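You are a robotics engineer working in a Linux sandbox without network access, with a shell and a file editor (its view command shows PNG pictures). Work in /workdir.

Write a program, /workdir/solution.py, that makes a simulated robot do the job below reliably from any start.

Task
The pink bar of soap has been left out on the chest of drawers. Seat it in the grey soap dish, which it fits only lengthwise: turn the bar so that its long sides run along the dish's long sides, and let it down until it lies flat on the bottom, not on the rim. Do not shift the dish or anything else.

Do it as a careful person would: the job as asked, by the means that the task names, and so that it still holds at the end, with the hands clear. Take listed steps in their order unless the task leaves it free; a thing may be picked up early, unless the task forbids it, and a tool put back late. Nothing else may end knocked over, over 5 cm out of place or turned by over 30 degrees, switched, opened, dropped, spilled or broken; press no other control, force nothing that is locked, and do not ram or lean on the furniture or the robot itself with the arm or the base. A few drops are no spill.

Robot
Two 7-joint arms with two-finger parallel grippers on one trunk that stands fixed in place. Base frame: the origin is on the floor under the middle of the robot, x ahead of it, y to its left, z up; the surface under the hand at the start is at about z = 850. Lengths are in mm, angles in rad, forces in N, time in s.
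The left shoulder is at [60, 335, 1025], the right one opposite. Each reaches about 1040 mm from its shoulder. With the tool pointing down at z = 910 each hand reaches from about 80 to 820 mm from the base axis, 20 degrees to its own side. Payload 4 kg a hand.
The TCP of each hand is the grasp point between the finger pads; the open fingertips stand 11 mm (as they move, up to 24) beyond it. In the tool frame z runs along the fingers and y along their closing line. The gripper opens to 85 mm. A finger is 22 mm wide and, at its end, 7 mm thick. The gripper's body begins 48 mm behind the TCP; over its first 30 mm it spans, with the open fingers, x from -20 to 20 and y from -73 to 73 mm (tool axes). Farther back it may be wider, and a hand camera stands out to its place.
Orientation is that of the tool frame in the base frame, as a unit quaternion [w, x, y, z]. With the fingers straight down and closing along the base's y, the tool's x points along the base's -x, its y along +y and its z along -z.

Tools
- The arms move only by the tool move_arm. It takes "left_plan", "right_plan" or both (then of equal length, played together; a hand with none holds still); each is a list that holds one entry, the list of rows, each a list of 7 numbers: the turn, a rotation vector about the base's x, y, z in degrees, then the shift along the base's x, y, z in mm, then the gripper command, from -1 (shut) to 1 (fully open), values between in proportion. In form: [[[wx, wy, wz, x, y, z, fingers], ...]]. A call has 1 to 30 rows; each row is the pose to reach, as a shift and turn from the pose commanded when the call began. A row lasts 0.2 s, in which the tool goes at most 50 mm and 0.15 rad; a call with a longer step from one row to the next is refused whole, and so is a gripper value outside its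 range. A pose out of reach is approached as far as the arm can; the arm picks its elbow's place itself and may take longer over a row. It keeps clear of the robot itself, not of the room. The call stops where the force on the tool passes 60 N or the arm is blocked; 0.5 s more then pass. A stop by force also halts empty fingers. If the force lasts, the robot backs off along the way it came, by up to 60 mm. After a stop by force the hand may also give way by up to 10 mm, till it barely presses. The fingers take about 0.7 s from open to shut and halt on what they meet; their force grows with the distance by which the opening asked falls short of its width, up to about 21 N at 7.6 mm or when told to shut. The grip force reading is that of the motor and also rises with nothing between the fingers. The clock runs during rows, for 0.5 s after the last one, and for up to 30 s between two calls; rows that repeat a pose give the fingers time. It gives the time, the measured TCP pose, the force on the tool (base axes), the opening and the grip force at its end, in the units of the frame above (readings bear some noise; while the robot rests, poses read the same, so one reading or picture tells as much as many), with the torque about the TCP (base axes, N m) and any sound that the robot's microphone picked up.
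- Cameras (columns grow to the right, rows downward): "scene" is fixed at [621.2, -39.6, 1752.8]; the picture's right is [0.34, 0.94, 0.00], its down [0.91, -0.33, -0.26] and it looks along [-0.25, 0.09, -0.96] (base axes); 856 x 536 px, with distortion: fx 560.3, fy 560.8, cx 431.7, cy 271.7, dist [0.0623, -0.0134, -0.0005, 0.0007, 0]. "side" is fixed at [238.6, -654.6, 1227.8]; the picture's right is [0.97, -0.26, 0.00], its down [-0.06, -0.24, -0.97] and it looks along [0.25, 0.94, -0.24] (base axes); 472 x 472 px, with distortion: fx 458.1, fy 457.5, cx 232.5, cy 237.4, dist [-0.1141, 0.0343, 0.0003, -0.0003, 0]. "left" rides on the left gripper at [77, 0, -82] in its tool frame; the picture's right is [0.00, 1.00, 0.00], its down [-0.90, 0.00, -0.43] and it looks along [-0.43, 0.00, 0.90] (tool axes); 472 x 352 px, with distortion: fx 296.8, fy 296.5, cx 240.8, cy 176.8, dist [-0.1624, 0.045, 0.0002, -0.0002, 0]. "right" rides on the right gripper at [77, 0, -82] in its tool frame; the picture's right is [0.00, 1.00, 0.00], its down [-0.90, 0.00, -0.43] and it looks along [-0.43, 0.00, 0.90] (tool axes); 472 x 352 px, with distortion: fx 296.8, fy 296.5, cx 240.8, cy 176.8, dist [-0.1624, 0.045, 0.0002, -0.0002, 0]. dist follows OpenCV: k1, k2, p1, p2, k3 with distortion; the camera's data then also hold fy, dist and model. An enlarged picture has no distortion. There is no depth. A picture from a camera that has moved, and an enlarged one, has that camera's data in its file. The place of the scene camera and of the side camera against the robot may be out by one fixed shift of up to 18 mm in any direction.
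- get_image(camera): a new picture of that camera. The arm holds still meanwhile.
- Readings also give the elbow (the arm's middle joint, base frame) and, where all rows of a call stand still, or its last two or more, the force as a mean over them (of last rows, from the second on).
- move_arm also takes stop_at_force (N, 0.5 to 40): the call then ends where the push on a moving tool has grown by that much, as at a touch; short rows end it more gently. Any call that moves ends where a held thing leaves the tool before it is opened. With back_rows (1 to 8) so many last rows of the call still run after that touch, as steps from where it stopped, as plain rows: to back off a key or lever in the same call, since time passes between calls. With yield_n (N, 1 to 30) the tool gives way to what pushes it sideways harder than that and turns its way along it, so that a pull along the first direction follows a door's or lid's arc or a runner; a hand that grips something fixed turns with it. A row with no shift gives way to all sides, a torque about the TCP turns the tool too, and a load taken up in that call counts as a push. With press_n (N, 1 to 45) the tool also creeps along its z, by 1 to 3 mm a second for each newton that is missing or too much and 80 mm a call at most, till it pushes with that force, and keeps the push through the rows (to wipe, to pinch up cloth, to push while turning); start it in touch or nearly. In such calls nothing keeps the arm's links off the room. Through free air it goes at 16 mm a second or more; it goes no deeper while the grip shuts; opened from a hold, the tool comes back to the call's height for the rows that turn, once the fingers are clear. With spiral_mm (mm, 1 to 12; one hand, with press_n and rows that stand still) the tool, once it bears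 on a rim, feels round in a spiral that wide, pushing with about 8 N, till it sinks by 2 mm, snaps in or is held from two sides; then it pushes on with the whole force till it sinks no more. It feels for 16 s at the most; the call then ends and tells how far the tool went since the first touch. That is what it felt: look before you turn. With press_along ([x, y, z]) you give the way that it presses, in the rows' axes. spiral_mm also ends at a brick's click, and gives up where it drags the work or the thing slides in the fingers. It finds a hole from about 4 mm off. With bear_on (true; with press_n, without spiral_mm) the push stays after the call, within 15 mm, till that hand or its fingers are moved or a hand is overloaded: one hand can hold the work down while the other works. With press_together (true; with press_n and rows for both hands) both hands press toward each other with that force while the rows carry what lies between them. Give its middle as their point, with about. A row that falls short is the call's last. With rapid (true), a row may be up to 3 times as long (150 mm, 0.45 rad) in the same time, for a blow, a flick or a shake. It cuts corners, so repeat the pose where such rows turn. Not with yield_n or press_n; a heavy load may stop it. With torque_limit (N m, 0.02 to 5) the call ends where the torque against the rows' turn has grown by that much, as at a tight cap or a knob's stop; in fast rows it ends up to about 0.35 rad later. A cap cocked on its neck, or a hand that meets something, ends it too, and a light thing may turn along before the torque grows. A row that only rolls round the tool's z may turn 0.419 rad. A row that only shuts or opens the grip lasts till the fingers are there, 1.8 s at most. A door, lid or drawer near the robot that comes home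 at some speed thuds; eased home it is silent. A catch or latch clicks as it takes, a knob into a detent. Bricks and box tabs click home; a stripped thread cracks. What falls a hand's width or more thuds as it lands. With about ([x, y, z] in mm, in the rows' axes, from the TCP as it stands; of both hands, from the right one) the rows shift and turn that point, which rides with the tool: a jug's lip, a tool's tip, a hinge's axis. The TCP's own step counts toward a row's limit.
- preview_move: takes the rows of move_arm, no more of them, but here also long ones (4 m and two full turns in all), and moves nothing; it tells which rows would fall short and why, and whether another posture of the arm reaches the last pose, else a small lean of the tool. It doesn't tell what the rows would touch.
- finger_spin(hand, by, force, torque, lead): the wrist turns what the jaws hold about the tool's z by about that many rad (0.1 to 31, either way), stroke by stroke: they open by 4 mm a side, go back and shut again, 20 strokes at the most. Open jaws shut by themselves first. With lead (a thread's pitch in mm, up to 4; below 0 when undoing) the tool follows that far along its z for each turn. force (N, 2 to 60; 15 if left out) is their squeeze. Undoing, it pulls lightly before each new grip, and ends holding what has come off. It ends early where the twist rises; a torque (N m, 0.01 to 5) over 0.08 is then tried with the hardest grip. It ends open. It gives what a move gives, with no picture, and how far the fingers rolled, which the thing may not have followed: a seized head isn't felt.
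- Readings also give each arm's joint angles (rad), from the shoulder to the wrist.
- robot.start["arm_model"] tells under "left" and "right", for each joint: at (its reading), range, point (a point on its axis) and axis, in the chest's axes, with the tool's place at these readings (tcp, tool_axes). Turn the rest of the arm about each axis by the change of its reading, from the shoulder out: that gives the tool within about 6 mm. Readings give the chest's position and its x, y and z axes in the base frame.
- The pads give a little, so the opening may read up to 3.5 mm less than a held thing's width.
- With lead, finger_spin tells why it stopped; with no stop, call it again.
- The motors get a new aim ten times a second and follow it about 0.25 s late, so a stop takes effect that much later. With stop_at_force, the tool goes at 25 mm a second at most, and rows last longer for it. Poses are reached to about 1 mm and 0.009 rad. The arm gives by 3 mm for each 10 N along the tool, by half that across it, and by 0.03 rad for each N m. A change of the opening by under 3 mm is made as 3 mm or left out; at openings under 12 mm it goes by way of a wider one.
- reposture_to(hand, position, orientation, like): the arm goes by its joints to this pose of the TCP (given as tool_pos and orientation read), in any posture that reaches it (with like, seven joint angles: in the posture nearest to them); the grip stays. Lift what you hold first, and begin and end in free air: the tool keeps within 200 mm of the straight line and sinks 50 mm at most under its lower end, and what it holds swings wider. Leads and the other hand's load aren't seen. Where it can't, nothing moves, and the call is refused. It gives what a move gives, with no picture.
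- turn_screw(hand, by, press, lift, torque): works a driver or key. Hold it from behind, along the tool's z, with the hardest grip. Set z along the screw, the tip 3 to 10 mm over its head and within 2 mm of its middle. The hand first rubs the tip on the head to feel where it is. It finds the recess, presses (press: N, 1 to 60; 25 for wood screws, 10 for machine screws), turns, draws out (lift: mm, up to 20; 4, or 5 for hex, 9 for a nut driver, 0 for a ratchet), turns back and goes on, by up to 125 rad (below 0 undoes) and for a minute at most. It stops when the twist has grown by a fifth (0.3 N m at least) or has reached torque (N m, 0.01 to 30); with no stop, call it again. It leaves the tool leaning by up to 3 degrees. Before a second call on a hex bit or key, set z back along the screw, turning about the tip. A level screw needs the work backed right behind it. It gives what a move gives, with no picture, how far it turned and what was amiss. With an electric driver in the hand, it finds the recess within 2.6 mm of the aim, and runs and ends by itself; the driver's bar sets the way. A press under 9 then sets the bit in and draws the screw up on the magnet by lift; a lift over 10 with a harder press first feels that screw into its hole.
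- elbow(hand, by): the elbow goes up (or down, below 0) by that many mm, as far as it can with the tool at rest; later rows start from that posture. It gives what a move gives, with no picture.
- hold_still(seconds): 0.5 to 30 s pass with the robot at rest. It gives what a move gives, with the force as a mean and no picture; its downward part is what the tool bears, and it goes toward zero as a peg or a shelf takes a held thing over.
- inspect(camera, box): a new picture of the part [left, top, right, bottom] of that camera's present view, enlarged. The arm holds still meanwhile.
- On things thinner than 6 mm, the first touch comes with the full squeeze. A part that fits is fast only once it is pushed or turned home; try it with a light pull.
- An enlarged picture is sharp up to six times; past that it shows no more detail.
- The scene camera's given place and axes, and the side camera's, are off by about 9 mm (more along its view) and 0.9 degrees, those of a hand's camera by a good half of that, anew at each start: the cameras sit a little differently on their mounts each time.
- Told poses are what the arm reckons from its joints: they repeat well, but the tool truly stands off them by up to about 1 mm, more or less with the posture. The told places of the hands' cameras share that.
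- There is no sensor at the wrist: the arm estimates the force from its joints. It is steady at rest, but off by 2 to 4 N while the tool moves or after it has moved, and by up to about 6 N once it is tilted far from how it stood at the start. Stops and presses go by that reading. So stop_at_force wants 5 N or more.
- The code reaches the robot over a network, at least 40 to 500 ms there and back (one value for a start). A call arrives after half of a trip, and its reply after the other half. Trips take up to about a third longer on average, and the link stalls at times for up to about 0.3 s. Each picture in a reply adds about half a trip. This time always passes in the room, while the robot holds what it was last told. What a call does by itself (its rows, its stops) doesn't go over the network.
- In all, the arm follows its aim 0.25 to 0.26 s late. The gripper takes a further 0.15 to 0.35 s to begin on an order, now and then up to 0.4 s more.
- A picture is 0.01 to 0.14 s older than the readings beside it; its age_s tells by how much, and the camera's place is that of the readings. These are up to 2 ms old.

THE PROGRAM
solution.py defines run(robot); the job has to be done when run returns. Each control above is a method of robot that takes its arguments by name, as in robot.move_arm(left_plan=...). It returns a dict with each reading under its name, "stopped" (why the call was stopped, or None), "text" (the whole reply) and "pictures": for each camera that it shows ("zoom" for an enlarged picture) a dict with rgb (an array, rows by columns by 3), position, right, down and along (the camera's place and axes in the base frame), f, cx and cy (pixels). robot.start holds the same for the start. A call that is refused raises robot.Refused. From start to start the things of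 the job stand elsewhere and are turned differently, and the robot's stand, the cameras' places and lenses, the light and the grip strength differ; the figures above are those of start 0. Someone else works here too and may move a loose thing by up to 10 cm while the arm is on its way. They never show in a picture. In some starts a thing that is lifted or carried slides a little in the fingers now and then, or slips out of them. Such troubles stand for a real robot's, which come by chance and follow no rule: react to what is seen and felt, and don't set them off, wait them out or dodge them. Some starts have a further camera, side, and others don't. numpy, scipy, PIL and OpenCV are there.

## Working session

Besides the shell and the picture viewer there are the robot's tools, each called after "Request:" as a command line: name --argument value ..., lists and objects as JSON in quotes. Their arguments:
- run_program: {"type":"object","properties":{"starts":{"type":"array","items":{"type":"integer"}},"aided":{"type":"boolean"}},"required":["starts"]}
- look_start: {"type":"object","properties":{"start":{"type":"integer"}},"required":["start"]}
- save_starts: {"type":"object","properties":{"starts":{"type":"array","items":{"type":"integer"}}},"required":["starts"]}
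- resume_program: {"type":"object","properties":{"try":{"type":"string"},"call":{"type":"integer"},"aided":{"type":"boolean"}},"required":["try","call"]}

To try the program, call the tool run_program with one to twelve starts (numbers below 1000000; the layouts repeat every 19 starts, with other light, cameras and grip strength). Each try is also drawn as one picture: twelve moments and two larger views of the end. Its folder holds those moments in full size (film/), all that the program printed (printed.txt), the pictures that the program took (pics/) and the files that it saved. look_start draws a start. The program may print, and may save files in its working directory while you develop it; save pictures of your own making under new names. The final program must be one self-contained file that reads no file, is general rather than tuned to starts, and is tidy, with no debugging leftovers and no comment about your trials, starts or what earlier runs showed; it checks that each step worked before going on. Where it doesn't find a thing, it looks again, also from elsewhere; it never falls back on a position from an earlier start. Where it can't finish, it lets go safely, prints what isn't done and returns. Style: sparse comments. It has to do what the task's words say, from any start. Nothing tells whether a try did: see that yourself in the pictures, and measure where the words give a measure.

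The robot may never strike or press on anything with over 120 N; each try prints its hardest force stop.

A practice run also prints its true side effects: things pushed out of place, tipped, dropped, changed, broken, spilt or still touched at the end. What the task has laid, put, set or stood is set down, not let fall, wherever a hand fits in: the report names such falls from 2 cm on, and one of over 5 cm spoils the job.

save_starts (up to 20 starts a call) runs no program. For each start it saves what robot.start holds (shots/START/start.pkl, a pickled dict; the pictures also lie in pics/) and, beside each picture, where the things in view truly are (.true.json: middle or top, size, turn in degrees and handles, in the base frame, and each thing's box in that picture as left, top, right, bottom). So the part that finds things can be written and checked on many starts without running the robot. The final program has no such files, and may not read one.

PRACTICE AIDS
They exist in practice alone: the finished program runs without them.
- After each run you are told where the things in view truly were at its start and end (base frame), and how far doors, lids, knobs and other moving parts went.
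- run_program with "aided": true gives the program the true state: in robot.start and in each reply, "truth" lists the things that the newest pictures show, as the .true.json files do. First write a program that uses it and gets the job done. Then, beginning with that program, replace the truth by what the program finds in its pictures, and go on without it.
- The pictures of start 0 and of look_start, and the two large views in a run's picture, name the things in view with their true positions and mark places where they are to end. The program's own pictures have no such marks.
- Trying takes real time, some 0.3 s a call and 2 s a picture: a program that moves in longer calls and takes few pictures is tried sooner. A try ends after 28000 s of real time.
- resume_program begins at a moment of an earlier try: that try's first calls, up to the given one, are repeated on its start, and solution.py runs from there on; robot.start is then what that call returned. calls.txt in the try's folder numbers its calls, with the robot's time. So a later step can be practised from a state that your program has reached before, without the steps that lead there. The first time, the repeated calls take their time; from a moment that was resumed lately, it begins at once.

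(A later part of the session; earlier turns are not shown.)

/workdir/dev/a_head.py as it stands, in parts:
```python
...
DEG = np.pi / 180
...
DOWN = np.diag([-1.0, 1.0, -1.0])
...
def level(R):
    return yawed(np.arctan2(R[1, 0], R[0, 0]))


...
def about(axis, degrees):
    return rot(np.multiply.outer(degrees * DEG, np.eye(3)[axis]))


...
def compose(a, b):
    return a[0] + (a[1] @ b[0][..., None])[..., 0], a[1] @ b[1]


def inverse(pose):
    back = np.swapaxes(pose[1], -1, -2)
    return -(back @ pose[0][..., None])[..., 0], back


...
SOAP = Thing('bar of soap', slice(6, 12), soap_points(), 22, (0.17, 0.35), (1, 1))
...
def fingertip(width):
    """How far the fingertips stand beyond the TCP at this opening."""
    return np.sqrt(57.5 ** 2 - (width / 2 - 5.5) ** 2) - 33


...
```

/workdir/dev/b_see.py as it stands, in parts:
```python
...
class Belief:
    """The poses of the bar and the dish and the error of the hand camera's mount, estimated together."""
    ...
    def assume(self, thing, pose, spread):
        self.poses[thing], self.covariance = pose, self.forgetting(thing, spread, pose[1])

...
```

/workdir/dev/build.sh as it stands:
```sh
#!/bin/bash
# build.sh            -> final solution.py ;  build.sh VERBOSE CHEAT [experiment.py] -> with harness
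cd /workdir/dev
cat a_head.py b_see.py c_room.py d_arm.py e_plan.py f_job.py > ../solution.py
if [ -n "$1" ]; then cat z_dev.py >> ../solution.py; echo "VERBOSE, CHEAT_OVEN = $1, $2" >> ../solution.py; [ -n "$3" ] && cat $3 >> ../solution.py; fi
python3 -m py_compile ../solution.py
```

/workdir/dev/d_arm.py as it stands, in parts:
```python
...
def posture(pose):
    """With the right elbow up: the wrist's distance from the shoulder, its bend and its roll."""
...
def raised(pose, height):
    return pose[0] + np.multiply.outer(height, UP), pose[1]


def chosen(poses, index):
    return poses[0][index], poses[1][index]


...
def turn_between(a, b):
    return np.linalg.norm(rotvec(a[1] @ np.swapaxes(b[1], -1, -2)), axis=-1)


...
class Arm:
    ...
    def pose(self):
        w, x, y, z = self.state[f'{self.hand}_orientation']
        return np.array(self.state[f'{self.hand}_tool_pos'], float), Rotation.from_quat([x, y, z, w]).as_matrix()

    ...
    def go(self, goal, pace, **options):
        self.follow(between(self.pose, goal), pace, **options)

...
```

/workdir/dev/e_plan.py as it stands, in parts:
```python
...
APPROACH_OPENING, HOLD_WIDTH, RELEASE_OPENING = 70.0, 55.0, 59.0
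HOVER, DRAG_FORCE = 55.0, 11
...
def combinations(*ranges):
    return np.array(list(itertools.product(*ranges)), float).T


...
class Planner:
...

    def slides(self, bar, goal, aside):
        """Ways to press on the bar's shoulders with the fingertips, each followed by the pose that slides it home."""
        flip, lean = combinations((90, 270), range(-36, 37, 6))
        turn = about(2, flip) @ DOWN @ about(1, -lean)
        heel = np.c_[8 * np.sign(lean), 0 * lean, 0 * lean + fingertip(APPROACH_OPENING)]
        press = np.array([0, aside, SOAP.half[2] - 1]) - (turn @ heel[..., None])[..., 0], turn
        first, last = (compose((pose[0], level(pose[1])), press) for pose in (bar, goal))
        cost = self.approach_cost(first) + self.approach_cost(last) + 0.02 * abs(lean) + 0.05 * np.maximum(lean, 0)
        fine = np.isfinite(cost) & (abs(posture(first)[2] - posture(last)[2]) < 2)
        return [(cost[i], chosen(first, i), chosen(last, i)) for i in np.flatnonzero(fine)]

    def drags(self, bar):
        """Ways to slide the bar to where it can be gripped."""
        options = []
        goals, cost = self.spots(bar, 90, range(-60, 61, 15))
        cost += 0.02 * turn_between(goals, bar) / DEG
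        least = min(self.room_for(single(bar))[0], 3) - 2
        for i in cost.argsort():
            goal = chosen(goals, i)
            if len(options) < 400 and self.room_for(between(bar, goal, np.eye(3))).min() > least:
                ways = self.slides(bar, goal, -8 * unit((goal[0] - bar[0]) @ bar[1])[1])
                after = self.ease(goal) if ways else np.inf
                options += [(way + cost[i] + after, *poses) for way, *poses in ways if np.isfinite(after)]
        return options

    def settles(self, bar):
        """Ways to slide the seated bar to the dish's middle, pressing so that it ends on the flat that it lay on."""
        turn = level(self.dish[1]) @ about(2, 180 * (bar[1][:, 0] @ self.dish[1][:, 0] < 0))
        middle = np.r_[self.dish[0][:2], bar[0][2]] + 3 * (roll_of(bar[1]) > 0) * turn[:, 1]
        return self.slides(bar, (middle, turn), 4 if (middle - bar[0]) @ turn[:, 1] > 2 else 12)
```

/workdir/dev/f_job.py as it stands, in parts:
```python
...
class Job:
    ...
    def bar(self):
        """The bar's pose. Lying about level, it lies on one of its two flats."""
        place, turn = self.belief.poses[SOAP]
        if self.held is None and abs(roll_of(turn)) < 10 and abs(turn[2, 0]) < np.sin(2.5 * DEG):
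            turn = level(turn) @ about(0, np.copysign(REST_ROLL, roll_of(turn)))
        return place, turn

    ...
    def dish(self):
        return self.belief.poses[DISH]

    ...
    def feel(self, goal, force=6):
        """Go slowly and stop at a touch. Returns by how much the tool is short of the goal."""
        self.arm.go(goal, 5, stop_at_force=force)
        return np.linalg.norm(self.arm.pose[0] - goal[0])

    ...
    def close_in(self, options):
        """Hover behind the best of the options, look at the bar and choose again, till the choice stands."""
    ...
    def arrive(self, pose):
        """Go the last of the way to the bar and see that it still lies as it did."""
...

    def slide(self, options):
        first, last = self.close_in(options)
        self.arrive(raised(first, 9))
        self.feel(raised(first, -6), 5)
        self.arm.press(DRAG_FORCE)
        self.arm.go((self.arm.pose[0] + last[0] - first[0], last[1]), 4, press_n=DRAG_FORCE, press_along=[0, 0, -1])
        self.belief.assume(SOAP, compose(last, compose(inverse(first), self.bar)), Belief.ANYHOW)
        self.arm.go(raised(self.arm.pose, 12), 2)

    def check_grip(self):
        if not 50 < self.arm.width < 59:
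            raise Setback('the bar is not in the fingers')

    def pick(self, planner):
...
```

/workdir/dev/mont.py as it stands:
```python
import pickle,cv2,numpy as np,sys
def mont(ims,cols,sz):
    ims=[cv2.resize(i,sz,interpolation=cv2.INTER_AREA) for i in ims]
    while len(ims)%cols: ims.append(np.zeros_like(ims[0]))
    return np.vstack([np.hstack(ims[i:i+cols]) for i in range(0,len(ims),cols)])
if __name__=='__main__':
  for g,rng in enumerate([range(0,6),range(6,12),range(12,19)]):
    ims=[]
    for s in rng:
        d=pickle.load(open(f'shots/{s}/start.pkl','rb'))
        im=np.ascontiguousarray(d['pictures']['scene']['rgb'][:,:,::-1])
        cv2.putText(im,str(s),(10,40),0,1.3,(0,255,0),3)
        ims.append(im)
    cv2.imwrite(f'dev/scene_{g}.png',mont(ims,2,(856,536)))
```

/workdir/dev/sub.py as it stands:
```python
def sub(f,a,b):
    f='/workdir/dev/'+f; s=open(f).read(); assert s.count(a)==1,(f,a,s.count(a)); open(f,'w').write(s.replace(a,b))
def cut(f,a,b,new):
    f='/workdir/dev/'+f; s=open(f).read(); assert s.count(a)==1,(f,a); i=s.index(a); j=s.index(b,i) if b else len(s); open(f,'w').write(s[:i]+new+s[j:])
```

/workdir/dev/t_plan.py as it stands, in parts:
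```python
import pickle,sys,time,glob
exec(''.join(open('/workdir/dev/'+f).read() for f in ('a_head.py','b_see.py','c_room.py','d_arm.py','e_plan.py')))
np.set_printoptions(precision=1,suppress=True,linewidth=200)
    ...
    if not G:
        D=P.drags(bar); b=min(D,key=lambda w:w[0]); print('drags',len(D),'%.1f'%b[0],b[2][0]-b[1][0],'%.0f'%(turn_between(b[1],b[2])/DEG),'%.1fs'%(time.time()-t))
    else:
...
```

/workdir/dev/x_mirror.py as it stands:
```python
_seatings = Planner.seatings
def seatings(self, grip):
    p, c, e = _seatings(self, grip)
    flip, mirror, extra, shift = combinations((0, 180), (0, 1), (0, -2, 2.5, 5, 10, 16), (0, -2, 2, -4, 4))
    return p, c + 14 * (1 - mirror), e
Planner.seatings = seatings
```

Request:
run_program --starts '[43,42,47,57]' --aided true

```text
start 43: the program ran to its end; ended at 163 s after 132 calls; force stops 0; side effects: none; picture: runs/022_start43/film.png
truly, at the start (base frame, mm): bar of soap middle [657.0, 64.0, 865.0], turned -36.0 degrees; soap dish middle [798.0, -62.0, 862.0], turned 101.0 degrees; mini oven temperature dial middle [583.0, 159.0, 1042.0], turned to -0.0 degrees (shut 0.0, open 270.0); mini oven timer dial middle [583.0, 159.0, 944.0], turned to 0.0 degrees (shut 0.0, open 270.0); polymer clay bear middle [615.0, -135.0, 857.0], turned -100.0 degrees; small baking tin middle [614.0, -100.0, 857.0], turned 90.0 degrees; polymer clay heart middle [613.0, -65.0, 857.0], turned -100.0 degrees; mini oven door middle [597.0, 379.0, 993.0], turned to -0.0 degrees (shut 0.0, open 88.0)
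truly, at the end (base frame, mm): bar of soap middle [798.0, -63.0, 874.0], turned -79.0 degrees; soap dish middle [798.0, -62.0, 862.0], turned 101.0 degrees; dial middle [814.0, -230.0, 898.0], turned to 0.0 degrees (shut 0.0, open 355.0); polymer clay bear middle [615.0, -135.0, 857.0], turned -100.0 degrees; kitchen timer middle [814.0, -230.0, 867.0], turned -90.0 degrees; small baking tin middle [614.0, -100.0, 857.0], turned 90.0 degrees; polymer clay heart middle [613.0, -65.0, 857.0], turned -100.0 degrees; mini oven temperature dial middle [583.0, 159.0, 1042.0], turned to -0.0 degrees (shut 0.0, open 270.0); mini oven plug middle [1038.0, -50.0, 1050.0], turned -90.0 degrees; mini oven timer dial middle [583.0, 159.0, 944.0], turned to 0.0 degrees (shut 0.0, open 270.0); mini oven cord middle [993.0, 22.0, 890.0]; mini oven door middle [597.0, 379.0, 993.0], turned to -0.0 degrees (shut 0.0, open 88.0)
truly, parts that move: mini oven temperature dial turns from 0 (shut) to 270 (open) degrees: -0 at the start, -0 to -0 on the way, -0 at the end; mini oven timer dial turns from 0 (shut) to 270 (open) degrees: 0 at the start, 0 to 0 on the way, 0 at the end; mini oven door turns from 0 (shut) to 88 (open) degrees: -0 at the start, -0 to -0 on the way, -0 at the end; dial turns from 0 (shut) to 355 (open) degrees: 0 at the start, 0 to 0 on the way, 0 at the end; top chest drawer slides from 0 (shut) to 393 (open) mm: 0 at the start, 0 to 0 on the way, 0 at the end; second chest drawer slides from 0 (shut) to 393 (open) mm: 0 at the start, 0 to 0 on the way, 0 at the end
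  oven 124.6 126.0
  pick t28 w 70.0 [736  69 865] y-32 t0 [798 -62 862] y101 t0
Setback: the hand does not fit at the bar.
  let_go t28 w 70.0 [736  69 865] y-32 t0 [798 -62 862] y101 t0
  slide t80 w 70.5 [734  42 865] y-84 t0 [798 -62 862] y101 t0
  pick t111 w 54.0 [734  42 901] y-83 t1 [798 -62 862] y101 t0
  seat t122 w 59.5 [804 -60 874] y-81 t11 [798 -62 862] y101 t0
  slide t148 w 70.5 [798 -63 874] y-79 t0 [798 -62 862] y101 t0
The bar of soap lies flat in the dish.
cpu 22

start 42: the program ran to its end; ended at 166 s after 133 calls; force stops 0; side effects: none; picture: runs/022_start42/film.png
truly, at the start (base frame, mm): bar of soap middle [449.0, 93.0, 865.0], turned -20.0 degrees; soap dish middle [586.0, -57.0, 862.0], turned -31.0 degrees; mini oven temperature dial middle [383.0, 208.0, 1042.0], turned to -0.0 degrees (shut 0.0, open 270.0); mini oven timer dial middle [383.0, 208.0, 944.0], turned to 0.0 degrees (shut 0.0, open 270.0); mini oven door middle [397.0, 429.0, 993.0], turned to -0.0 degrees (shut 0.0, open 88.0); polymer clay bear middle [392.0, -85.0, 857.0], turned -100.0 degrees; small baking tin middle [391.0, -50.0, 857.0], turned 90.0 degrees; polymer clay heart middle [390.0, -15.0, 857.0], turned -100.0 degrees; dial middle [591.0, -180.0, 898.0], turned to 0.0 degrees (shut 0.0, open 355.0); kitchen timer middle [591.0, -180.0, 867.0], turned -90.0 degrees; top chest drawer middle [510.0, 200.0, 721.0], slid to 0.0 (shut 0.0, open 393.0)
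truly, at the end (base frame, mm): bar of soap middle [587.0, -56.0, 874.0], turned -31.0 degrees; soap dish middle [586.0, -57.0, 862.0], turned -31.0 degrees; dial middle [591.0, -180.0, 898.0], turned to 0.0 degrees (shut 0.0, open 355.0); mini oven door middle [397.0, 429.0, 993.0], turned to -0.0 degrees (shut 0.0, open 88.0); mini oven plug middle [838.0, 0.0, 1050.0], turned -90.0 degrees; kitchen timer middle [591.0, -180.0, 867.0], turned -90.0 degrees; mini oven temperature dial middle [383.0, 208.0, 1042.0], turned to -0.0 degrees (shut 0.0, open 270.0); polymer clay bear middle [392.0, -85.0, 857.0], turned -100.0 degrees; small baking tin middle [391.0, -50.0, 857.0], turned 90.0 degrees; mini oven timer dial middle [383.0, 208.0, 944.0], turned to 0.0 degrees (shut 0.0, open 270.0); polymer clay heart middle [390.0, -15.0, 857.0], turned -100.0 degrees; mini oven cord middle [793.0, 72.0, 890.0]
truly, parts that move: mini oven temperature dial turns from 0 (shut) to 270 (open) degrees: -0 at the start, -0 to -0 on the way, -0 at the end; mini oven timer dial turns from 0 (shut) to 270 (open) degrees: 0 at the start, 0 to 0 on the way, 0 at the end; mini oven door turns from 0 (shut) to 88 (open) degrees: -0 at the start, -0 to -0 on the way, -0 at the end; dial turns from 0 (shut) to 355 (open) degrees: 0 at the start, 0 to 0 on the way, 0 at the end; top chest drawer slides from 0 (shut) to 393 (open) mm: 0 at the start, 0 to 0 on the way, 0 at the end; second chest drawer slides from 0 (shut) to 393 (open) mm: 0 at the start, 0 to 0 on the way, 0 at the end
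  oven 174.5 175.0
  pick t28 w 53.6 [449  93 903] y-20 t0 [586 -57 862] y-31 t0
  seat t40 w 58.7 [587 -55 874] y-31 t11 [586 -57 862] y-31 t0
  slide t69 w 69.9 [587 -56 874] y-31 t11 [586 -57 862] y-31 t0
  slide t108 w 69.9 [587 -56 874] y-31 t11 [586 -57 862] y-31 t0
  slide t146 w 69.9 [587 -56 874] y-31 t11 [586 -57 862] y-31 t0
The bar of soap lies flat in the dish.
cpu 15

start 47: the program ran to its end; ended at 155 s after 128 calls; force stops 0; side effects: none; picture: runs/022_start47/film.png
truly, at the start (base frame, mm): bar of soap middle [667.0, 71.0, 865.0], turned -17.0 degrees; soap dish middle [652.0, -50.0, 862.0], turned 90.0 degrees; mini oven temperature dial middle [383.0, 209.0, 1042.0], turned to -0.0 degrees (shut 0.0, open 270.0); mini oven timer dial middle [383.0, 209.0, 944.0], turned to 0.0 degrees (shut 0.0, open 270.0); mini oven door middle [397.0, 429.0, 993.0], turned to -0.0 degrees (shut 0.0, open 88.0); polymer clay bear middle [523.0, -85.0, 857.0], turned -100.0 degrees; small baking tin middle [522.0, -50.0, 857.0], turned 90.0 degrees; polymer clay heart middle [521.0, -15.0, 857.0], turned -100.0 degrees; dial middle [722.0, -180.0, 898.0], turned to 0.0 degrees (shut 0.0, open 355.0); kitchen timer middle [722.0, -180.0, 867.0], turned -90.0 degrees; top chest drawer middle [510.0, 200.0, 721.0], slid to 0.0 (shut 0.0, open 393.0); mini oven plug middle [838.0, 0.0, 1050.0], turned -90.0 degrees
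truly, at the end (base frame, mm): bar of soap middle [656.0, -51.0, 874.0], turned -90.0 degrees; soap dish middle [652.0, -50.0, 862.0], turned 90.0 degrees; mini oven plug middle [838.0, 0.0, 1050.0], turned -90.0 degrees; mini oven door middle [397.0, 429.0, 993.0], turned to -0.0 degrees (shut 0.0, open 88.0); dial middle [722.0, -180.0, 898.0], turned to 0.0 degrees (shut 0.0, open 355.0); mini oven temperature dial middle [383.0, 209.0, 1042.0], turned to -0.0 degrees (shut 0.0, open 270.0); kitchen timer middle [722.0, -180.0, 867.0], turned -90.0 degrees; polymer clay bear middle [523.0, -85.0, 857.0], turned -100.0 degrees; small baking tin middle [522.0, -50.0, 857.0], turned 90.0 degrees; polymer clay heart middle [521.0, -15.0, 857.0], turned -100.0 degrees; mini oven cord middle [793.0, 73.0, 890.0]; mini oven timer dial middle [383.0, 209.0, 944.0], turned to 0.0 degrees (shut 0.0, open 270.0)
truly, parts that move: mini oven temperature dial turns from 0 (shut) to 270 (open) degrees: -0 at the start, -0 to -0 on the way, -0 at the end; mini oven timer dial turns from 0 (shut) to 270 (open) degrees: 0 at the start, 0 to 0 on the way, 0 at the end; mini oven door turns from 0 (shut) to 88 (open) degrees: -0 at the start, -0 to -0 on the way, -0 at the end; dial turns from 0 (shut) to 355 (open) degrees: 0 at the start, 0 to 0 on the way, 0 at the end; top chest drawer slides from 0 (shut) to 393 (open) mm: 0 at the start, 0 to 0 on the way, 0 at the end; second chest drawer slides from 0 (shut) to 393 (open) mm: 0 at the start, 0 to 0 on the way, 0 at the end
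  oven 177.4 176.0
  pick t31 w 54.7 [666  70 902] y-18 t0 [652 -50 862] y90 t0
  seat t45 w 59.0 [658 -50 874] y-90 t11 [652 -50 862] y90 t0
  slide t81 w 69.8 [656 -51 874] y-90 t11 [652 -50 862] y90 t0
  slide t111 w 69.8 [656 -51 874] y-89 t11 [652 -50 862] y90 t0
  slide t141 w 69.8 [656 -51 874] y-90 t11 [652 -50 862] y90 t0
The bar of soap lies flat in the dish.
cpu 15

start 57: the program ran to its end; ended at 195 s after 129 calls; force stops 0; side effects: none; picture: runs/022_start57/film.png
truly, at the start (base frame, mm): bar of soap middle [411.0, 73.0, 865.0], turned -3.0 degrees; soap dish middle [670.0, 33.0, 862.0], turned -91.0 degrees; mini oven temperature dial middle [383.0, 158.0, 1042.0], turned to -0.0 degrees (shut 0.0, open 270.0); mini oven timer dial middle [383.0, 158.0, 944.0], turned to 0.0 degrees (shut 0.0, open 270.0); mini oven door middle [397.0, 379.0, 993.0], turned to -0.0 degrees (shut 0.0, open 88.0); polymer clay bear middle [451.0, -106.0, 857.0], turned -100.0 degrees; small baking tin middle [450.0, -71.0, 857.0], turned 90.0 degrees; polymer clay heart middle [449.0, -36.0, 857.0], turned -100.0 degrees; dial middle [650.0, -201.0, 898.0], turned to 0.0 degrees (shut 0.0, open 355.0); kitchen timer middle [650.0, -201.0, 867.0], turned -90.0 degrees; top chest drawer middle [510.0, 150.0, 721.0], slid to 0.0 (shut 0.0, open 393.0)
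truly, at the end (base frame, mm): bar of soap middle [666.0, 33.0, 874.0], turned 89.0 degrees; soap dish middle [670.0, 33.0, 862.0], turned -91.0 degrees; mini oven plug middle [838.0, -50.0, 1050.0], turned -90.0 degrees; mini oven door middle [397.0, 379.0, 993.0], turned to -0.0 degrees (shut 0.0, open 88.0); mini oven cord middle [793.0, 22.0, 890.0]; dial middle [650.0, -201.0, 898.0], turned to 0.0 degrees (shut 0.0, open 355.0); mini oven temperature dial middle [383.0, 158.0, 1042.0], turned to -0.0 degrees (shut 0.0, open 270.0); kitchen timer middle [650.0, -201.0, 867.0], turned -90.0 degrees; polymer clay heart middle [449.0, -36.0, 857.0], turned -100.0 degrees; small baking tin middle [450.0, -71.0, 857.0], turned 90.0 degrees; polymer clay bear middle [451.0, -106.0, 857.0], turned -100.0 degrees; mini oven timer dial middle [383.0, 158.0, 944.0], turned to 0.0 degrees (shut 0.0, open 270.0)
truly, parts that move: mini oven temperature dial turns from 0 (shut) to 270 (open) degrees: -0 at the start, -0 to -0 on the way, -0 at the end; mini oven timer dial turns from 0 (shut) to 270 (open) degrees: 0 at the start, 0 to 0 on the way, 0 at the end; mini oven door turns from 0 (shut) to 88 (open) degrees: -0 at the start, -0 to -0 on the way, -0 at the end; dial turns from 0 (shut) to 355 (open) degrees: 0 at the start, 0 to 0 on the way, 0 at the end; top chest drawer slides from 0 (shut) to 393 (open) mm: 0 at the start, 0 to 0 on the way, 0 at the end; second chest drawer slides from 0 (shut) to 393 (open) mm: 0 at the start, 0 to 0 on the way, 0 at the end
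  oven 125.6 125.0
  slide t48 w 70.3 [420  78 865] y10 t11 [670  33 862] y-91 t0
  slide t93 w 70.3 [504  63 865] y40 t11 [670  33 862] y-91 t0
  pick t126 w 53.1 [503  63 903] y41 t11 [670  33 862] y-91 t0
  seat t141 w 59.6 [667  34 874] y89 t11 [670  33 862] y-91 t0
  slide t175 w 70.3 [667  33 874] y89 t2 [670  33 862] y-91 t0
The bar of soap lies flat in the dish.
cpu 24
```

```bash
cd /workdir; grep -v "^    #" runs/022_start57/full.txt | cut -c1-160 | sed -n 10,52p; grep -v "^    #" runs/020_start38/full.txt | cut -c1-160 | sed -n 10,30p; cat dev/show.py
```

```text
  oven 125.6 125.0
      mv 16 22.5 [408.2, 40.6, 940.2] [0.4, -2.3, -0.3] 85.3  q7 1.74/1.73
      mv 17 24.1 [408.3, 40.7, 940.7] [0.4, -2.1, -0.3] 70.3  q7 1.74/1.73
    rightz19 soap err [-0.2  0.4  0.2] 0.2 roll -6.6 pitch 0.2 /0 z 865
      mv 20 28.4 [410.1, 51.9, 925.1] [0.7, -1.3, -0.2] 70.3  q7 1.77/1.77
      mv 21 30.6 [410.6, 72.9, 906.5] [0.1, -1.8, -1.6] 70.3  q7 1.81/1.83
    right22 soap err [-0.   0.5  0.6] 0.1 roll -6.8 pitch 0.4 /0 z 865
      mv 23 32.8 [411.2, 73.2, 897.3] [0.2, -2.4, 0.4] 70.3 stopped in row 4 (right hand): the force on the tool changed by as much as was asked; the commanded 
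      mv 24 34.6 [411.6, 73.3, 895.9] [0.4, -2.0, 11.4] 71.2  q7 1.85/1.88
      mv 25 40.9 [424.6, 68.8, 894.9] [-3.4, -0.2, 8.8] 71.6  q7 1.89/1.90
      mv 26 45.8 [439.0, 61.7, 883.8] [1.7, -2.3, -2.1] 70.3 stopped in row 21 (right hand): the held thing left the tool; the commanded pose is now the measure
      mv 27 48.0 [439.4, 61.9, 896.6] [0.4, -2.1, -3.4] 70.3  q7 2.03/2.06
  slide t48 w 70.3 [420  78 865] y10 t11 [670  33 862] y-91 t0
      mv 28 49.8 [452.4, 44.7, 927.5] [-0.2, 0.4, -3.1] 70.3  q7 2.01/2.04
    rightz30 soap err [-0.8  0.   0.6] 0.3 roll 2.4 pitch 0.0 /11 z 865
      mv 33 55.2 [347.0, 13.5, 1190.6] [-0.1, -0.7, -3.1] 70.3  q7 2.13/2.16
      mv 34 56.6 [347.5, 13.4, 1190.7] [-0.6, -0.9, -2.6] 85.3  q7 2.13/2.16
    rightz36 soap err [-1.1  0.4  0.4] 0.4 roll 2.8 pitch -0.3 /11 z 865
    rightz37 dish err [-0.1  0.8 -0.2] -0.0 roll 0.3 pitch -0.0 /0 z 862
      mv 39 62.4 [542.1, 25.5, 1164.6] [-0.1, -1.8, -1.2] 85.3  q7 1.12/1.09
    rightz41 soap err [-0.7  0.1 -0.1] 0.4 roll 3.6 pitch -0.1 /11 z 865
    rightz42 dish err [-0.1  0.4 -0.2] -0.0 roll 0.3 pitch -0.0 /0 z 862
      mv 44 70.6 [424.2, 46.2, 941.4] [0.4, -1.4, -1.3] 85.3  q7 1.80/1.84
      mv 45 72.0 [424.2, 46.3, 941.8] [0.4, -1.5, -1.4] 70.3  q7 1.80/1.84
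    rightz47 soap err [-0.6  0.4  0.3] 0.4 roll 3.7 pitch -0.1 /11 z 865
      mv 48 76.4 [423.4, 58.2, 925.4] [3.5, -2.5, -1.0] 70.3  q7 1.81/1.86
      mv 49 78.5 [419.1, 78.0, 906.5] [1.0, -1.9, -2.6] 70.3  q7 1.82/1.88
    right50 soap err [-0.5  0.5  0.3] 0.3 roll 3.7 pitch 0.1 /11 z 865
      mv 51 80.8 [419.7, 78.3, 897.9] [-0.1, -2.6, -1.0] 70.3 stopped in row 4 (right hand): the force on the tool changed by as much as was asked; the commande
      mv 52 82.6 [419.8, 79.7, 896.2] [-0.3, -2.7, 10.3] 71.6  q7 1.83/1.90
      mv 53 87.0 [462.5, 73.0, 896.0] [-4.0, -2.8, 12.6] 72.0  q7 1.88/1.94
      mv 54 91.2 [503.8, 64.0, 896.0] [-3.4, 0.3, 11.0] 71.6  q7 1.98/2.04
      mv 55 93.2 [505.4, 61.0, 898.1] [-0.5, -0.1, -3.8] 70.3 stopped in row 7 (right hand): the held thing left the tool; the commanded pose is now the measure
  slide t93 w 70.3 [504  63 865] y40 t11 [670  33 862] y-91 t0
      mv 56 95.1 [519.2, 44.1, 927.8] [0.4, -0.7, -2.1] 70.3  q7 1.97/2.02
    rightz58 soap err [-0.7  0.2  0.3] 0.5 roll 7.9 pitch -0.6 /11 z 865
      mv 61 100.6 [436.0, -1.4, 1191.1] [-0.2, -1.7, -3.0] 70.3  q7 2.25/2.30
      mv 62 102.0 [436.3, -1.5, 1190.9] [0.0, -2.2, -2.2] 85.3  q7 2.24/2.29
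    rightz64 soap err [-0.8  0.1  0.1] 0.3 roll 7.6 pitch 0.2 /11 z 865
    rightz65 dish err [-0.2  0.1 -0.4] -0.1 roll 0.3 pitch 0.0 /0 z 862
      mv 67 108.0 [584.0, 10.7, 1164.8] [-1.6, -2.0, -1.6] 85.3  q7 1.11/1.11
    rightz69 soap err [-0.5  0.1 -0. ] 0.3 roll 7.7 pitch 0.3 /11 z 865
    rightz70 dish err [-0.1  0.1 -0.2] -0.1 roll 0.4 pitch -0.0 /0 z 862
  oven 124.4 126.0
      mv 16 19.1 [409.5, 41.5, 945.2] [-2.1, -1.0, -0.8] 85.1  q7 1.35/1.72
      mv 17 20.5 [409.5, 41.5, 945.2] [-1.9, -1.0, -0.8] 60.5  q7 1.35/1.72
    rightz19 soap err [ 0.4 -0.2 -0. ] 0.7 roll -4.8 pitch -0.0 /0 z 865
      mv 21 23.4 [478.8, 42.3, 943.7] [-1.4, 0.2, -0.4] 60.5  q7 1.38/1.70
      mv 22 24.4 [478.6, 42.1, 944.1] [-1.6, 0.1, -0.4] 60.5  q7 1.38/1.70
    rightz24 soap err [ 0.1 -0.5  0. ] 0.5 roll -5.1 pitch -0.1 /0 z 865
      mv 25 27.1 [478.6, 54.0, 929.0] [-2.4, 0.2, -0.9] 60.5  q7 1.37/1.72
      mv 26 29.1 [477.5, 74.2, 908.5] [-2.0, -1.9, -0.3] 60.5  q7 1.35/1.74
    right27 soap err [ 0.6 -0.5 -0.1] 0.3 roll -5.0 pitch 0.1 /0 z 865
      mv 28 31.4 [479.4, 74.9, 901.0] [-2.8, -0.3, 0.2] 60.5 stopped in row 3 (right hand): the force on the tool changed by as much as was asked; the commanded
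      mv 29 33.2 [478.4, 74.9, 899.8] [-3.2, -3.1, 10.9] 61.2  q7 1.36/1.76
      mv 30 37.1 [455.0, 66.2, 899.3] [0.9, 1.5, 9.6] 61.2  q7 1.50/1.91
      mv 31 38.5 [450.5, 65.4, 900.2] [-2.2, -0.9, 0.7] 60.5 stopped in row 3 (right hand): the held thing left the tool; the commanded pose is now the measured
      mv 32 40.6 [450.4, 65.0, 911.6] [-2.9, -1.0, -0.7] 60.5  q7 1.49/1.87
      mv 33 42.0 [453.0, 54.2, 928.3] [-2.2, -1.2, -2.6] 60.5  q7 1.49/1.85
    rightz35 soap err [0.3 0.1 0.6] 0.2 roll -7.2 pitch 0.3 /11 z 865
TRIAL 60 11 want [ 15. -15.] 30 -> [37. -1.] 11 t 11 lean 35
      mv 37 44.8 [454.5, 33.5, 944.5] [-2.4, 0.6, -1.6] 60.5  q7 1.46/1.81
      mv 38 45.8 [454.4, 33.8, 944.1] [-2.3, 0.4, -1.7] 60.5  q7 1.46/1.81
    rightz40 soap err [0.  0.5 1.1] 0.3 roll -7.5 pitch 0.1 /11 z 865
import pickle,cv2,numpy as np,sys
from mont import mont
L=pickle.load(open(sys.argv[1]+'/log.pkl','rb'))
idx=[int(a) for a in sys.argv[2:]] or range(len(L))
ims=[]
for i in idx:
    l=L[i]; im=np.ascontiguousarray(l['pic']['rgb'][:,:,::-1])
    k=min(472/im.shape[1],352/im.shape[0]); im=cv2.resize(im,None,fx=k,fy=k,interpolation=cv2.INTER_AREA)
    c=np.zeros((352,472,3),np.uint8); c[:im.shape[0],:im.shape[1]]=im[:352,:472]; cv2.putText(c,f"{i} {l['tag']}",(5,20),0,.6,(0,255,0),2); ims.append(c)
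cv2.imwrite('dev/m.png',mont(ims,min(len(ims),4),(472,352)))
```

```bash
cd /workdir/dev; python3 - <<'E'
from sub import *
cut('e_plan.py', "    def slides(", "    def drags(", '''    def slides(self, bar, goals, aside):
        """Ways to press on the bar's shoulders with the fingertips, each followed by the poses that slide it along."""
        flip, lean = combinations((90, 270), range(-36, 37, 6))
        turn = about(2, flip) @ DOWN @ about(1, -lean)
        heel = np.c_[8 * np.sign(lean), 0 * lean, 0 * lean + fingertip(APPROACH_OPENING)]
        press = np.array([0, aside, SOAP.half[2] - 1]) - (turn @ heel[..., None])[..., 0], turn
        first, *strokes = (compose((pose[0], level(pose[1])), press) for pose in (bar, *goals))
        cost = sum(map(self.approach_cost, (first, *strokes))) + 0.02 * abs(lean) + 0.05 * np.maximum(lean, 0)
        fine = np.isfinite(cost) & (abs(posture(first)[2] - posture(strokes[-1])[2]) < 2)
        return [(cost[i], chosen(first, i), [chosen(pose, i) for pose in strokes]) for i in np.flatnonzero(fine)]

''')
sub('e_plan.py', "self.slides(bar, goal, -8", "self.slides(bar, [goal], -8")
cut('e_plan.py', "    def settles(", None, '''    def settles(self, bar):
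        """Ways to centre the seated bar. The last stroke rolls it onto the flat that it lay on at first."""
        turn = level(self.dish[1]) @ about(2, 180 * (bar[1][:, 0] @ self.dish[1][:, 0] < 0))
        middle = np.r_[self.dish[0][:2], bar[0][2]]
        return self.slides(bar, [(middle + across * turn[:, 1], turn) for across in (-6, 3)], 7)
''')
cut('f_job.py', "    def slide(self", "    def check_grip", '''    def slide(self, options):
        first, strokes = self.close_in(options)
        self.arrive(raised(first, 9))
        self.feel(raised(first, -6), 5)
        self.arm.press(DRAG_FORCE)
        sunk = self.arm.pose[0] - first[0]
        for place, turn in strokes:
            if not self.arm.state['stopped']:
                self.arm.go((place + sunk, turn), 4, press_n=DRAG_FORCE, press_along=[0, 0, -1])
        self.belief.assume(SOAP, compose(self.arm.pose, compose(inverse(first), self.bar)), Belief.ANYHOW)
        self.arm.go(raised(self.arm.pose, 12), 2)

''')
sub('t_plan.py', "b[2][0]-b[1][0],'%.0f'%(turn_between(b[1],b[2])/DEG)", "b[2][0][0]-b[1][0],'%.0f'%(turn_between(b[1],b[2][0])/DEG)")
E
./build.sh 2 0 x_mirror.py; cd ..; python3 dev/t_plan.py runs/015_start29 runs/018_start38 | tail -5; grep -h -A1 "force on the tool changed" runs/022_start4*/full.txt | cut -c1-120 | head
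```

```text
runs/015_start29 back 778.0 grasps 52 direct 52 ease 3.3 seat min 0.0 1.5s best direct True rests 152 [423.1 155.9 865. ] 130 ease 2.2 0.8s
runs/018_start38 back 828.0 grasps 0 direct 0 ease inf seat min 0.6 1.5s drags 359 10.2 [  7.8 -11.1   0. ] 45 1.7s
      mv 85 103.3 [593.7, -45.2, 904.5] [-0.3, 0.7, 0.8] 69.9 stopped in row 4 (right hand): the force on the tool chang
      mv 86 104.9 [594.4, -43.8, 902.7] [0.2, 0.2, 10.4] 71.6  q7 -2.24/-2.62
--
      mv 114 141.9 [593.8, -46.1, 904.6] [-0.8, -0.3, 0.4] 69.9 stopped in row 3 (right hand): the force on the tool cha
      mv 115 143.5 [593.9, -45.8, 903.0] [0.8, -1.0, 10.5] 71.6  q7 -2.25/-2.61
--
      mv 52 60.3 [737.5, 70.6, 896.6] [0.0, -0.1, 1.8] 70.5 stopped in row 4 (right hand): the force on the tool changed
      mv 53 61.9 [737.9, 71.5, 895.4] [-1.7, -0.1, 9.9] 70.8  q7 0.68/0.95
--
      mv 114 143.4 [816.3, -59.5, 906.0] [-0.3, 0.7, 2.9] 70.5 stopped in row 4 (right hand): the force on the tool chan
```

Request:
run_program --starts '[62,42,47,49]' --aided true

```text
start 62: the program ran to its end; ended at 149 s after 133 calls; force stops 0; side effects: none; picture: runs/023_start62/film.png
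truly, at the start (base frame, mm): bar of soap middle [657.0, 64.0, 865.0], turned -36.0 degrees; soap dish middle [798.0, -62.0, 862.0], turned 101.0 degrees; mini oven temperature dial middle [583.0, 159.0, 1042.0], turned to -0.0 degrees (shut 0.0, open 270.0); mini oven timer dial middle [583.0, 159.0, 944.0], turned to 0.0 degrees (shut 0.0, open 270.0); mini oven door middle [597.0, 379.0, 993.0], turned to -0.0 degrees (shut 0.0, open 88.0); polymer clay heart middle [613.0, -65.0, 857.0], turned -100.0 degrees; polymer clay bear middle [615.0, -135.0, 857.0], turned -100.0 degrees; small baking tin middle [614.0, -100.0, 857.0], turned 90.0 degrees
truly, at the end (base frame, mm): bar of soap middle [795.0, -64.0, 874.0], turned -79.0 degrees; soap dish middle [797.0, -62.0, 862.0], turned 101.0 degrees; dial middle [814.0, -230.0, 898.0], turned to 0.0 degrees (shut 0.0, open 355.0); polymer clay bear middle [615.0, -135.0, 857.0], turned -100.0 degrees; kitchen timer middle [814.0, -230.0, 867.0], turned -90.0 degrees; small baking tin middle [614.0, -100.0, 857.0], turned 90.0 degrees; polymer clay heart middle [613.0, -65.0, 857.0], turned -100.0 degrees; mini oven temperature dial middle [583.0, 159.0, 1042.0], turned to -0.0 degrees (shut 0.0, open 270.0); mini oven plug middle [1038.0, -50.0, 1050.0], turned -90.0 degrees; mini oven timer dial middle [583.0, 159.0, 944.0], turned to 0.0 degrees (shut 0.0, open 270.0); mini oven cord middle [993.0, 23.0, 890.0]; mini oven door middle [597.0, 379.0, 993.0], turned to -0.0 degrees (shut 0.0, open 88.0)
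truly, parts that move: mini oven temperature dial turns from 0 (shut) to 270 (open) degrees: -0 at the start, -0 to -0 on the way, -0 at the end; mini oven timer dial turns from 0 (shut) to 270 (open) degrees: 0 at the start, 0 to 0 on the way, 0 at the end; mini oven door turns from 0 (shut) to 88 (open) degrees: -0 at the start, -0 to -0 on the way, -0 at the end; dial turns from 0 (shut) to 355 (open) degrees: 0 at the start, 0 to 0 on the way, 0 at the end; top chest drawer slides from 0 (shut) to 393 (open) mm: 0 at the start, 0 to 0 on the way, 0 at the end; second chest drawer slides from 0 (shut) to 393 (open) mm: 0 at the start, 0 to 0 on the way, 0 at the end
  oven 124.4 126.0
  pick t30 w 55.2 [657  63 901] y-36 t0 [798 -62 862] y101 t0
  seat t42 w 59.1 [803 -61 874] y-79 t0 [797 -62 862] y101 t0
  slide t74 w 71.5 [796 -62 874] y-79 t4 [797 -62 862] y101 t0
  slide t104 w 71.3 [796 -62 874] y-80 t2 [797 -62 862] y101 t0
  slide t134 w 70.8 [795 -64 874] y-79 t0 [797 -62 862] y101 t0
The bar of soap lies flat in the dish.
cpu 15

start 42: the program ran to its end; ended at 55 s after 51 calls; force stops 0; side effects: none; picture: runs/023_start42/film.png
truly, at the start (base frame, mm): bar of soap middle [449.0, 93.0, 865.0], turned -20.0 degrees; soap dish middle [586.0, -57.0, 862.0], turned -31.0 degrees; mini oven temperature dial middle [383.0, 208.0, 1042.0], turned to -0.0 degrees (shut 0.0, open 270.0); mini oven timer dial middle [383.0, 208.0, 944.0], turned to 0.0 degrees (shut 0.0, open 270.0); mini oven door middle [397.0, 429.0, 993.0], turned to -0.0 degrees (shut 0.0, open 88.0); polymer clay bear middle [392.0, -85.0, 857.0], turned -100.0 degrees; small baking tin middle [391.0, -50.0, 857.0], turned 90.0 degrees; polymer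 clay heart middle [390.0, -15.0, 857.0], turned -100.0 degrees; dial middle [591.0, -180.0, 898.0], turned to 0.0 degrees (shut 0.0, open 355.0); kitchen timer middle [591.0, -180.0, 867.0], turned -90.0 degrees; top chest drawer middle [510.0, 200.0, 721.0], slid to 0.0 (shut 0.0, open 393.0)
truly, at the end (base frame, mm): bar of soap middle [588.0, -53.0, 874.0], turned -31.0 degrees; soap dish middle [586.0, -57.0, 862.0], turned -31.0 degrees; dial middle [591.0, -180.0, 898.0], turned to 0.0 degrees (shut 0.0, open 355.0); mini oven door middle [397.0, 429.0, 993.0], turned to -0.0 degrees (shut 0.0, open 88.0); mini oven plug middle [838.0, 0.0, 1050.0], turned -90.0 degrees; mini oven temperature dial middle [383.0, 208.0, 1042.0], turned to -0.0 degrees (shut 0.0, open 270.0); kitchen timer middle [591.0, -180.0, 867.0], turned -90.0 degrees; polymer clay bear middle [392.0, -85.0, 857.0], turned -100.0 degrees; small baking tin middle [391.0, -50.0, 857.0], turned 90.0 degrees; mini oven timer dial middle [383.0, 208.0, 944.0], turned to 0.0 degrees (shut 0.0, open 270.0); polymer clay heart middle [390.0, -15.0, 857.0], turned -100.0 degrees; mini oven cord middle [793.0, 72.0, 890.0]
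truly, parts that move: mini oven temperature dial turns from 0 (shut) to 270 (open) degrees: -0 at the start, -0 to -0 on the way, -0 at the end; mini oven timer dial turns from 0 (shut) to 270 (open) degrees: 0 at the start, 0 to 0 on the way, 0 at the end; mini oven door turns from 0 (shut) to 88 (open) degrees: -0 at the start, -0 to -0 on the way, -0 at the end; dial turns from 0 (shut) to 355 (open) degrees: 0 at the start, 0 to 0 on the way, 0 at the end; top chest drawer slides from 0 (shut) to 393 (open) mm: 0 at the start, 0 to 0 on the way, 0 at the end; second chest drawer slides from 0 (shut) to 393 (open) mm: 0 at the start, 0 to 0 on the way, 0 at the end
  oven 174.5 175.0
  pick t33 w 54.0 [548  81 903] y-17 t1 [586 -57 862] y-31 t0
  seat t44 w 59.3 [588 -53 874] y-31 t0 [586 -57 862] y-31 t0
The bar of soap lies flat in the dish.
cpu 7

start 47: the program ran to its end; ended at 96 s after 75 calls; force stops 0; side effects: none; picture: runs/023_start47/film.png
truly, at the start (base frame, mm): bar of soap middle [667.0, 71.0, 865.0], turned -17.0 degrees; soap dish middle [652.0, -50.0, 862.0], turned 90.0 degrees; mini oven temperature dial middle [383.0, 209.0, 1042.0], turned to -0.0 degrees (shut 0.0, open 270.0); mini oven timer dial middle [383.0, 209.0, 944.0], turned to 0.0 degrees (shut 0.0, open 270.0); mini oven door middle [397.0, 429.0, 993.0], turned to -0.0 degrees (shut 0.0, open 88.0); polymer clay bear middle [523.0, -85.0, 857.0], turned -100.0 degrees; small baking tin middle [522.0, -50.0, 857.0], turned 90.0 degrees; polymer clay heart middle [521.0, -15.0, 857.0], turned -100.0 degrees; dial middle [722.0, -180.0, 898.0], turned to 0.0 degrees (shut 0.0, open 355.0); kitchen timer middle [722.0, -180.0, 867.0], turned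 -90.0 degrees; top chest drawer middle [510.0, 200.0, 721.0], slid to 0.0 (shut 0.0, open 393.0); mini oven plug middle [838.0, 0.0, 1050.0], turned -90.0 degrees
truly, at the end (base frame, mm): bar of soap middle [652.0, -51.0, 874.0], turned -90.0 degrees; soap dish middle [652.0, -50.0, 862.0], turned 90.0 degrees; mini oven plug middle [838.0, 0.0, 1050.0], turned -90.0 degrees; mini oven door middle [397.0, 429.0, 993.0], turned to -0.0 degrees (shut 0.0, open 88.0); dial middle [722.0, -180.0, 898.0], turned to 0.0 degrees (shut 0.0, open 355.0); mini oven temperature dial middle [383.0, 209.0, 1042.0], turned to -0.0 degrees (shut 0.0, open 270.0); kitchen timer middle [722.0, -180.0, 867.0], turned -90.0 degrees; polymer clay bear middle [523.0, -85.0, 857.0], turned -100.0 degrees; small baking tin middle [522.0, -50.0, 857.0], turned 90.0 degrees; polymer clay heart middle [521.0, -15.0, 857.0], turned -100.0 degrees; mini oven cord middle [793.0, 73.0, 890.0]; mini oven timer dial middle [383.0, 209.0, 944.0], turned to 0.0 degrees (shut 0.0, open 270.0)
truly, parts that move: mini oven temperature dial turns from 0 (shut) to 270 (open) degrees: -0 at the start, -0 to -0 on the way, -0 at the end; mini oven timer dial turns from 0 (shut) to 270 (open) degrees: 0 at the start, 0 to 0 on the way, 0 at the end; mini oven door turns from 0 (shut) to 88 (open) degrees: -0 at the start, -0 to -0 on the way, -0 at the end; dial turns from 0 (shut) to 355 (open) degrees: 0 at the start, 0 to 0 on the way, 0 at the end; top chest drawer slides from 0 (shut) to 393 (open) mm: 0 at the start, 0 to 0 on the way, 0 at the end; second chest drawer slides from 0 (shut) to 393 (open) mm: 0 at the start, 0 to 0 on the way, 0 at the end
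  oven 177.4 176.0
  pick t31 w 54.7 [666  70 902] y-18 t0 [652 -50 862] y90 t0
  seat t45 w 59.0 [657 -50 874] y-90 t11 [652 -50 862] y90 t0
  slide t82 w 70.6 [652 -51 874] y-90 t0 [652 -50 862] y90 t0
The bar of soap lies flat in the dish.
cpu 10

start 49: the program ran to its end; ended at 113 s after 81 calls; force stops 0; side effects: none; picture: runs/023_start49/film.png
truly, at the start (base frame, mm): bar of soap middle [381.0, 122.0, 865.0], turned 130.0 degrees; soap dish middle [595.0, -48.0, 862.0], turned 14.0 degrees; mini oven temperature dial middle [333.0, 209.0, 1042.0], turned to -0.0 degrees (shut 0.0, open 270.0); mini oven timer dial middle [333.0, 209.0, 944.0], turned to 0.0 degrees (shut 0.0, open 270.0); polymer clay bear middle [401.0, -115.0, 857.0], turned -100.0 degrees; mini oven door middle [347.0, 429.0, 993.0], turned to -0.0 degrees (shut 0.0, open 88.0); dial middle [600.0, -210.0, 898.0], turned to 0.0 degrees (shut 0.0, open 355.0); small baking tin middle [400.0, -80.0, 857.0], turned 90.0 degrees; polymer clay heart middle [399.0, -45.0, 857.0], turned -100.0 degrees; kitchen timer middle [600.0, -210.0, 867.0], turned -90.0 degrees; mini oven plug middle [788.0, 0.0, 1050.0], turned -90.0 degrees
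truly, at the end (base frame, mm): bar of soap middle [594.0, -50.0, 874.0], turned 13.0 degrees; soap dish middle [595.0, -49.0, 862.0], turned 14.0 degrees; mini oven plug middle [788.0, 0.0, 1050.0], turned -90.0 degrees; mini oven door middle [347.0, 429.0, 993.0], turned to -0.0 degrees (shut 0.0, open 88.0); mini oven temperature dial middle [333.0, 209.0, 1042.0], turned to -0.0 degrees (shut 0.0, open 270.0); dial middle [600.0, -210.0, 898.0], turned to 0.0 degrees (shut 0.0, open 355.0); kitchen timer middle [600.0, -210.0, 867.0], turned -90.0 degrees; mini oven timer dial middle [333.0, 209.0, 944.0], turned to 0.0 degrees (shut 0.0, open 270.0); mini oven cord middle [743.0, 73.0, 890.0]; polymer clay bear middle [401.0, -115.0, 857.0], turned -100.0 degrees; polymer clay heart middle [399.0, -45.0, 857.0], turned -100.0 degrees; small baking tin middle [400.0, -80.0, 857.0], turned 90.0 degrees
truly, parts that move: mini oven temperature dial turns from 0 (shut) to 270 (open) degrees: -0 at the start, -0 to -0 on the way, -0 at the end; mini oven timer dial turns from 0 (shut) to 270 (open) degrees: 0 at the start, 0 to 0 on the way, 0 at the end; mini oven door turns from 0 (shut) to 88 (open) degrees: -0 at the start, -0 to -0 on the way, -0 at the end; dial turns from 0 (shut) to 355 (open) degrees: 0 at the start, 0 to 0 on the way, 0 at the end; top chest drawer slides from 0 (shut) to 393 (open) mm: 0 at the start, 0 to 0 on the way, 0 at the end; second chest drawer slides from 0 (shut) to 393 (open) mm: 0 at the start, 0 to 0 on the way, 0 at the end
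  oven 172.3 176.0
  pick t35 w 53.2 [344  81 902] y126 t1 [595 -48 862] y14 t0
  seat t54 w 59.6 [597 -47 874] y14 t11 [595 -49 862] y14 t0
  slide t92 w 70.3 [594 -50 874] y13 t0 [595 -49 862] y14 t0
The bar of soap lies flat in the dish.
cpu 10
```

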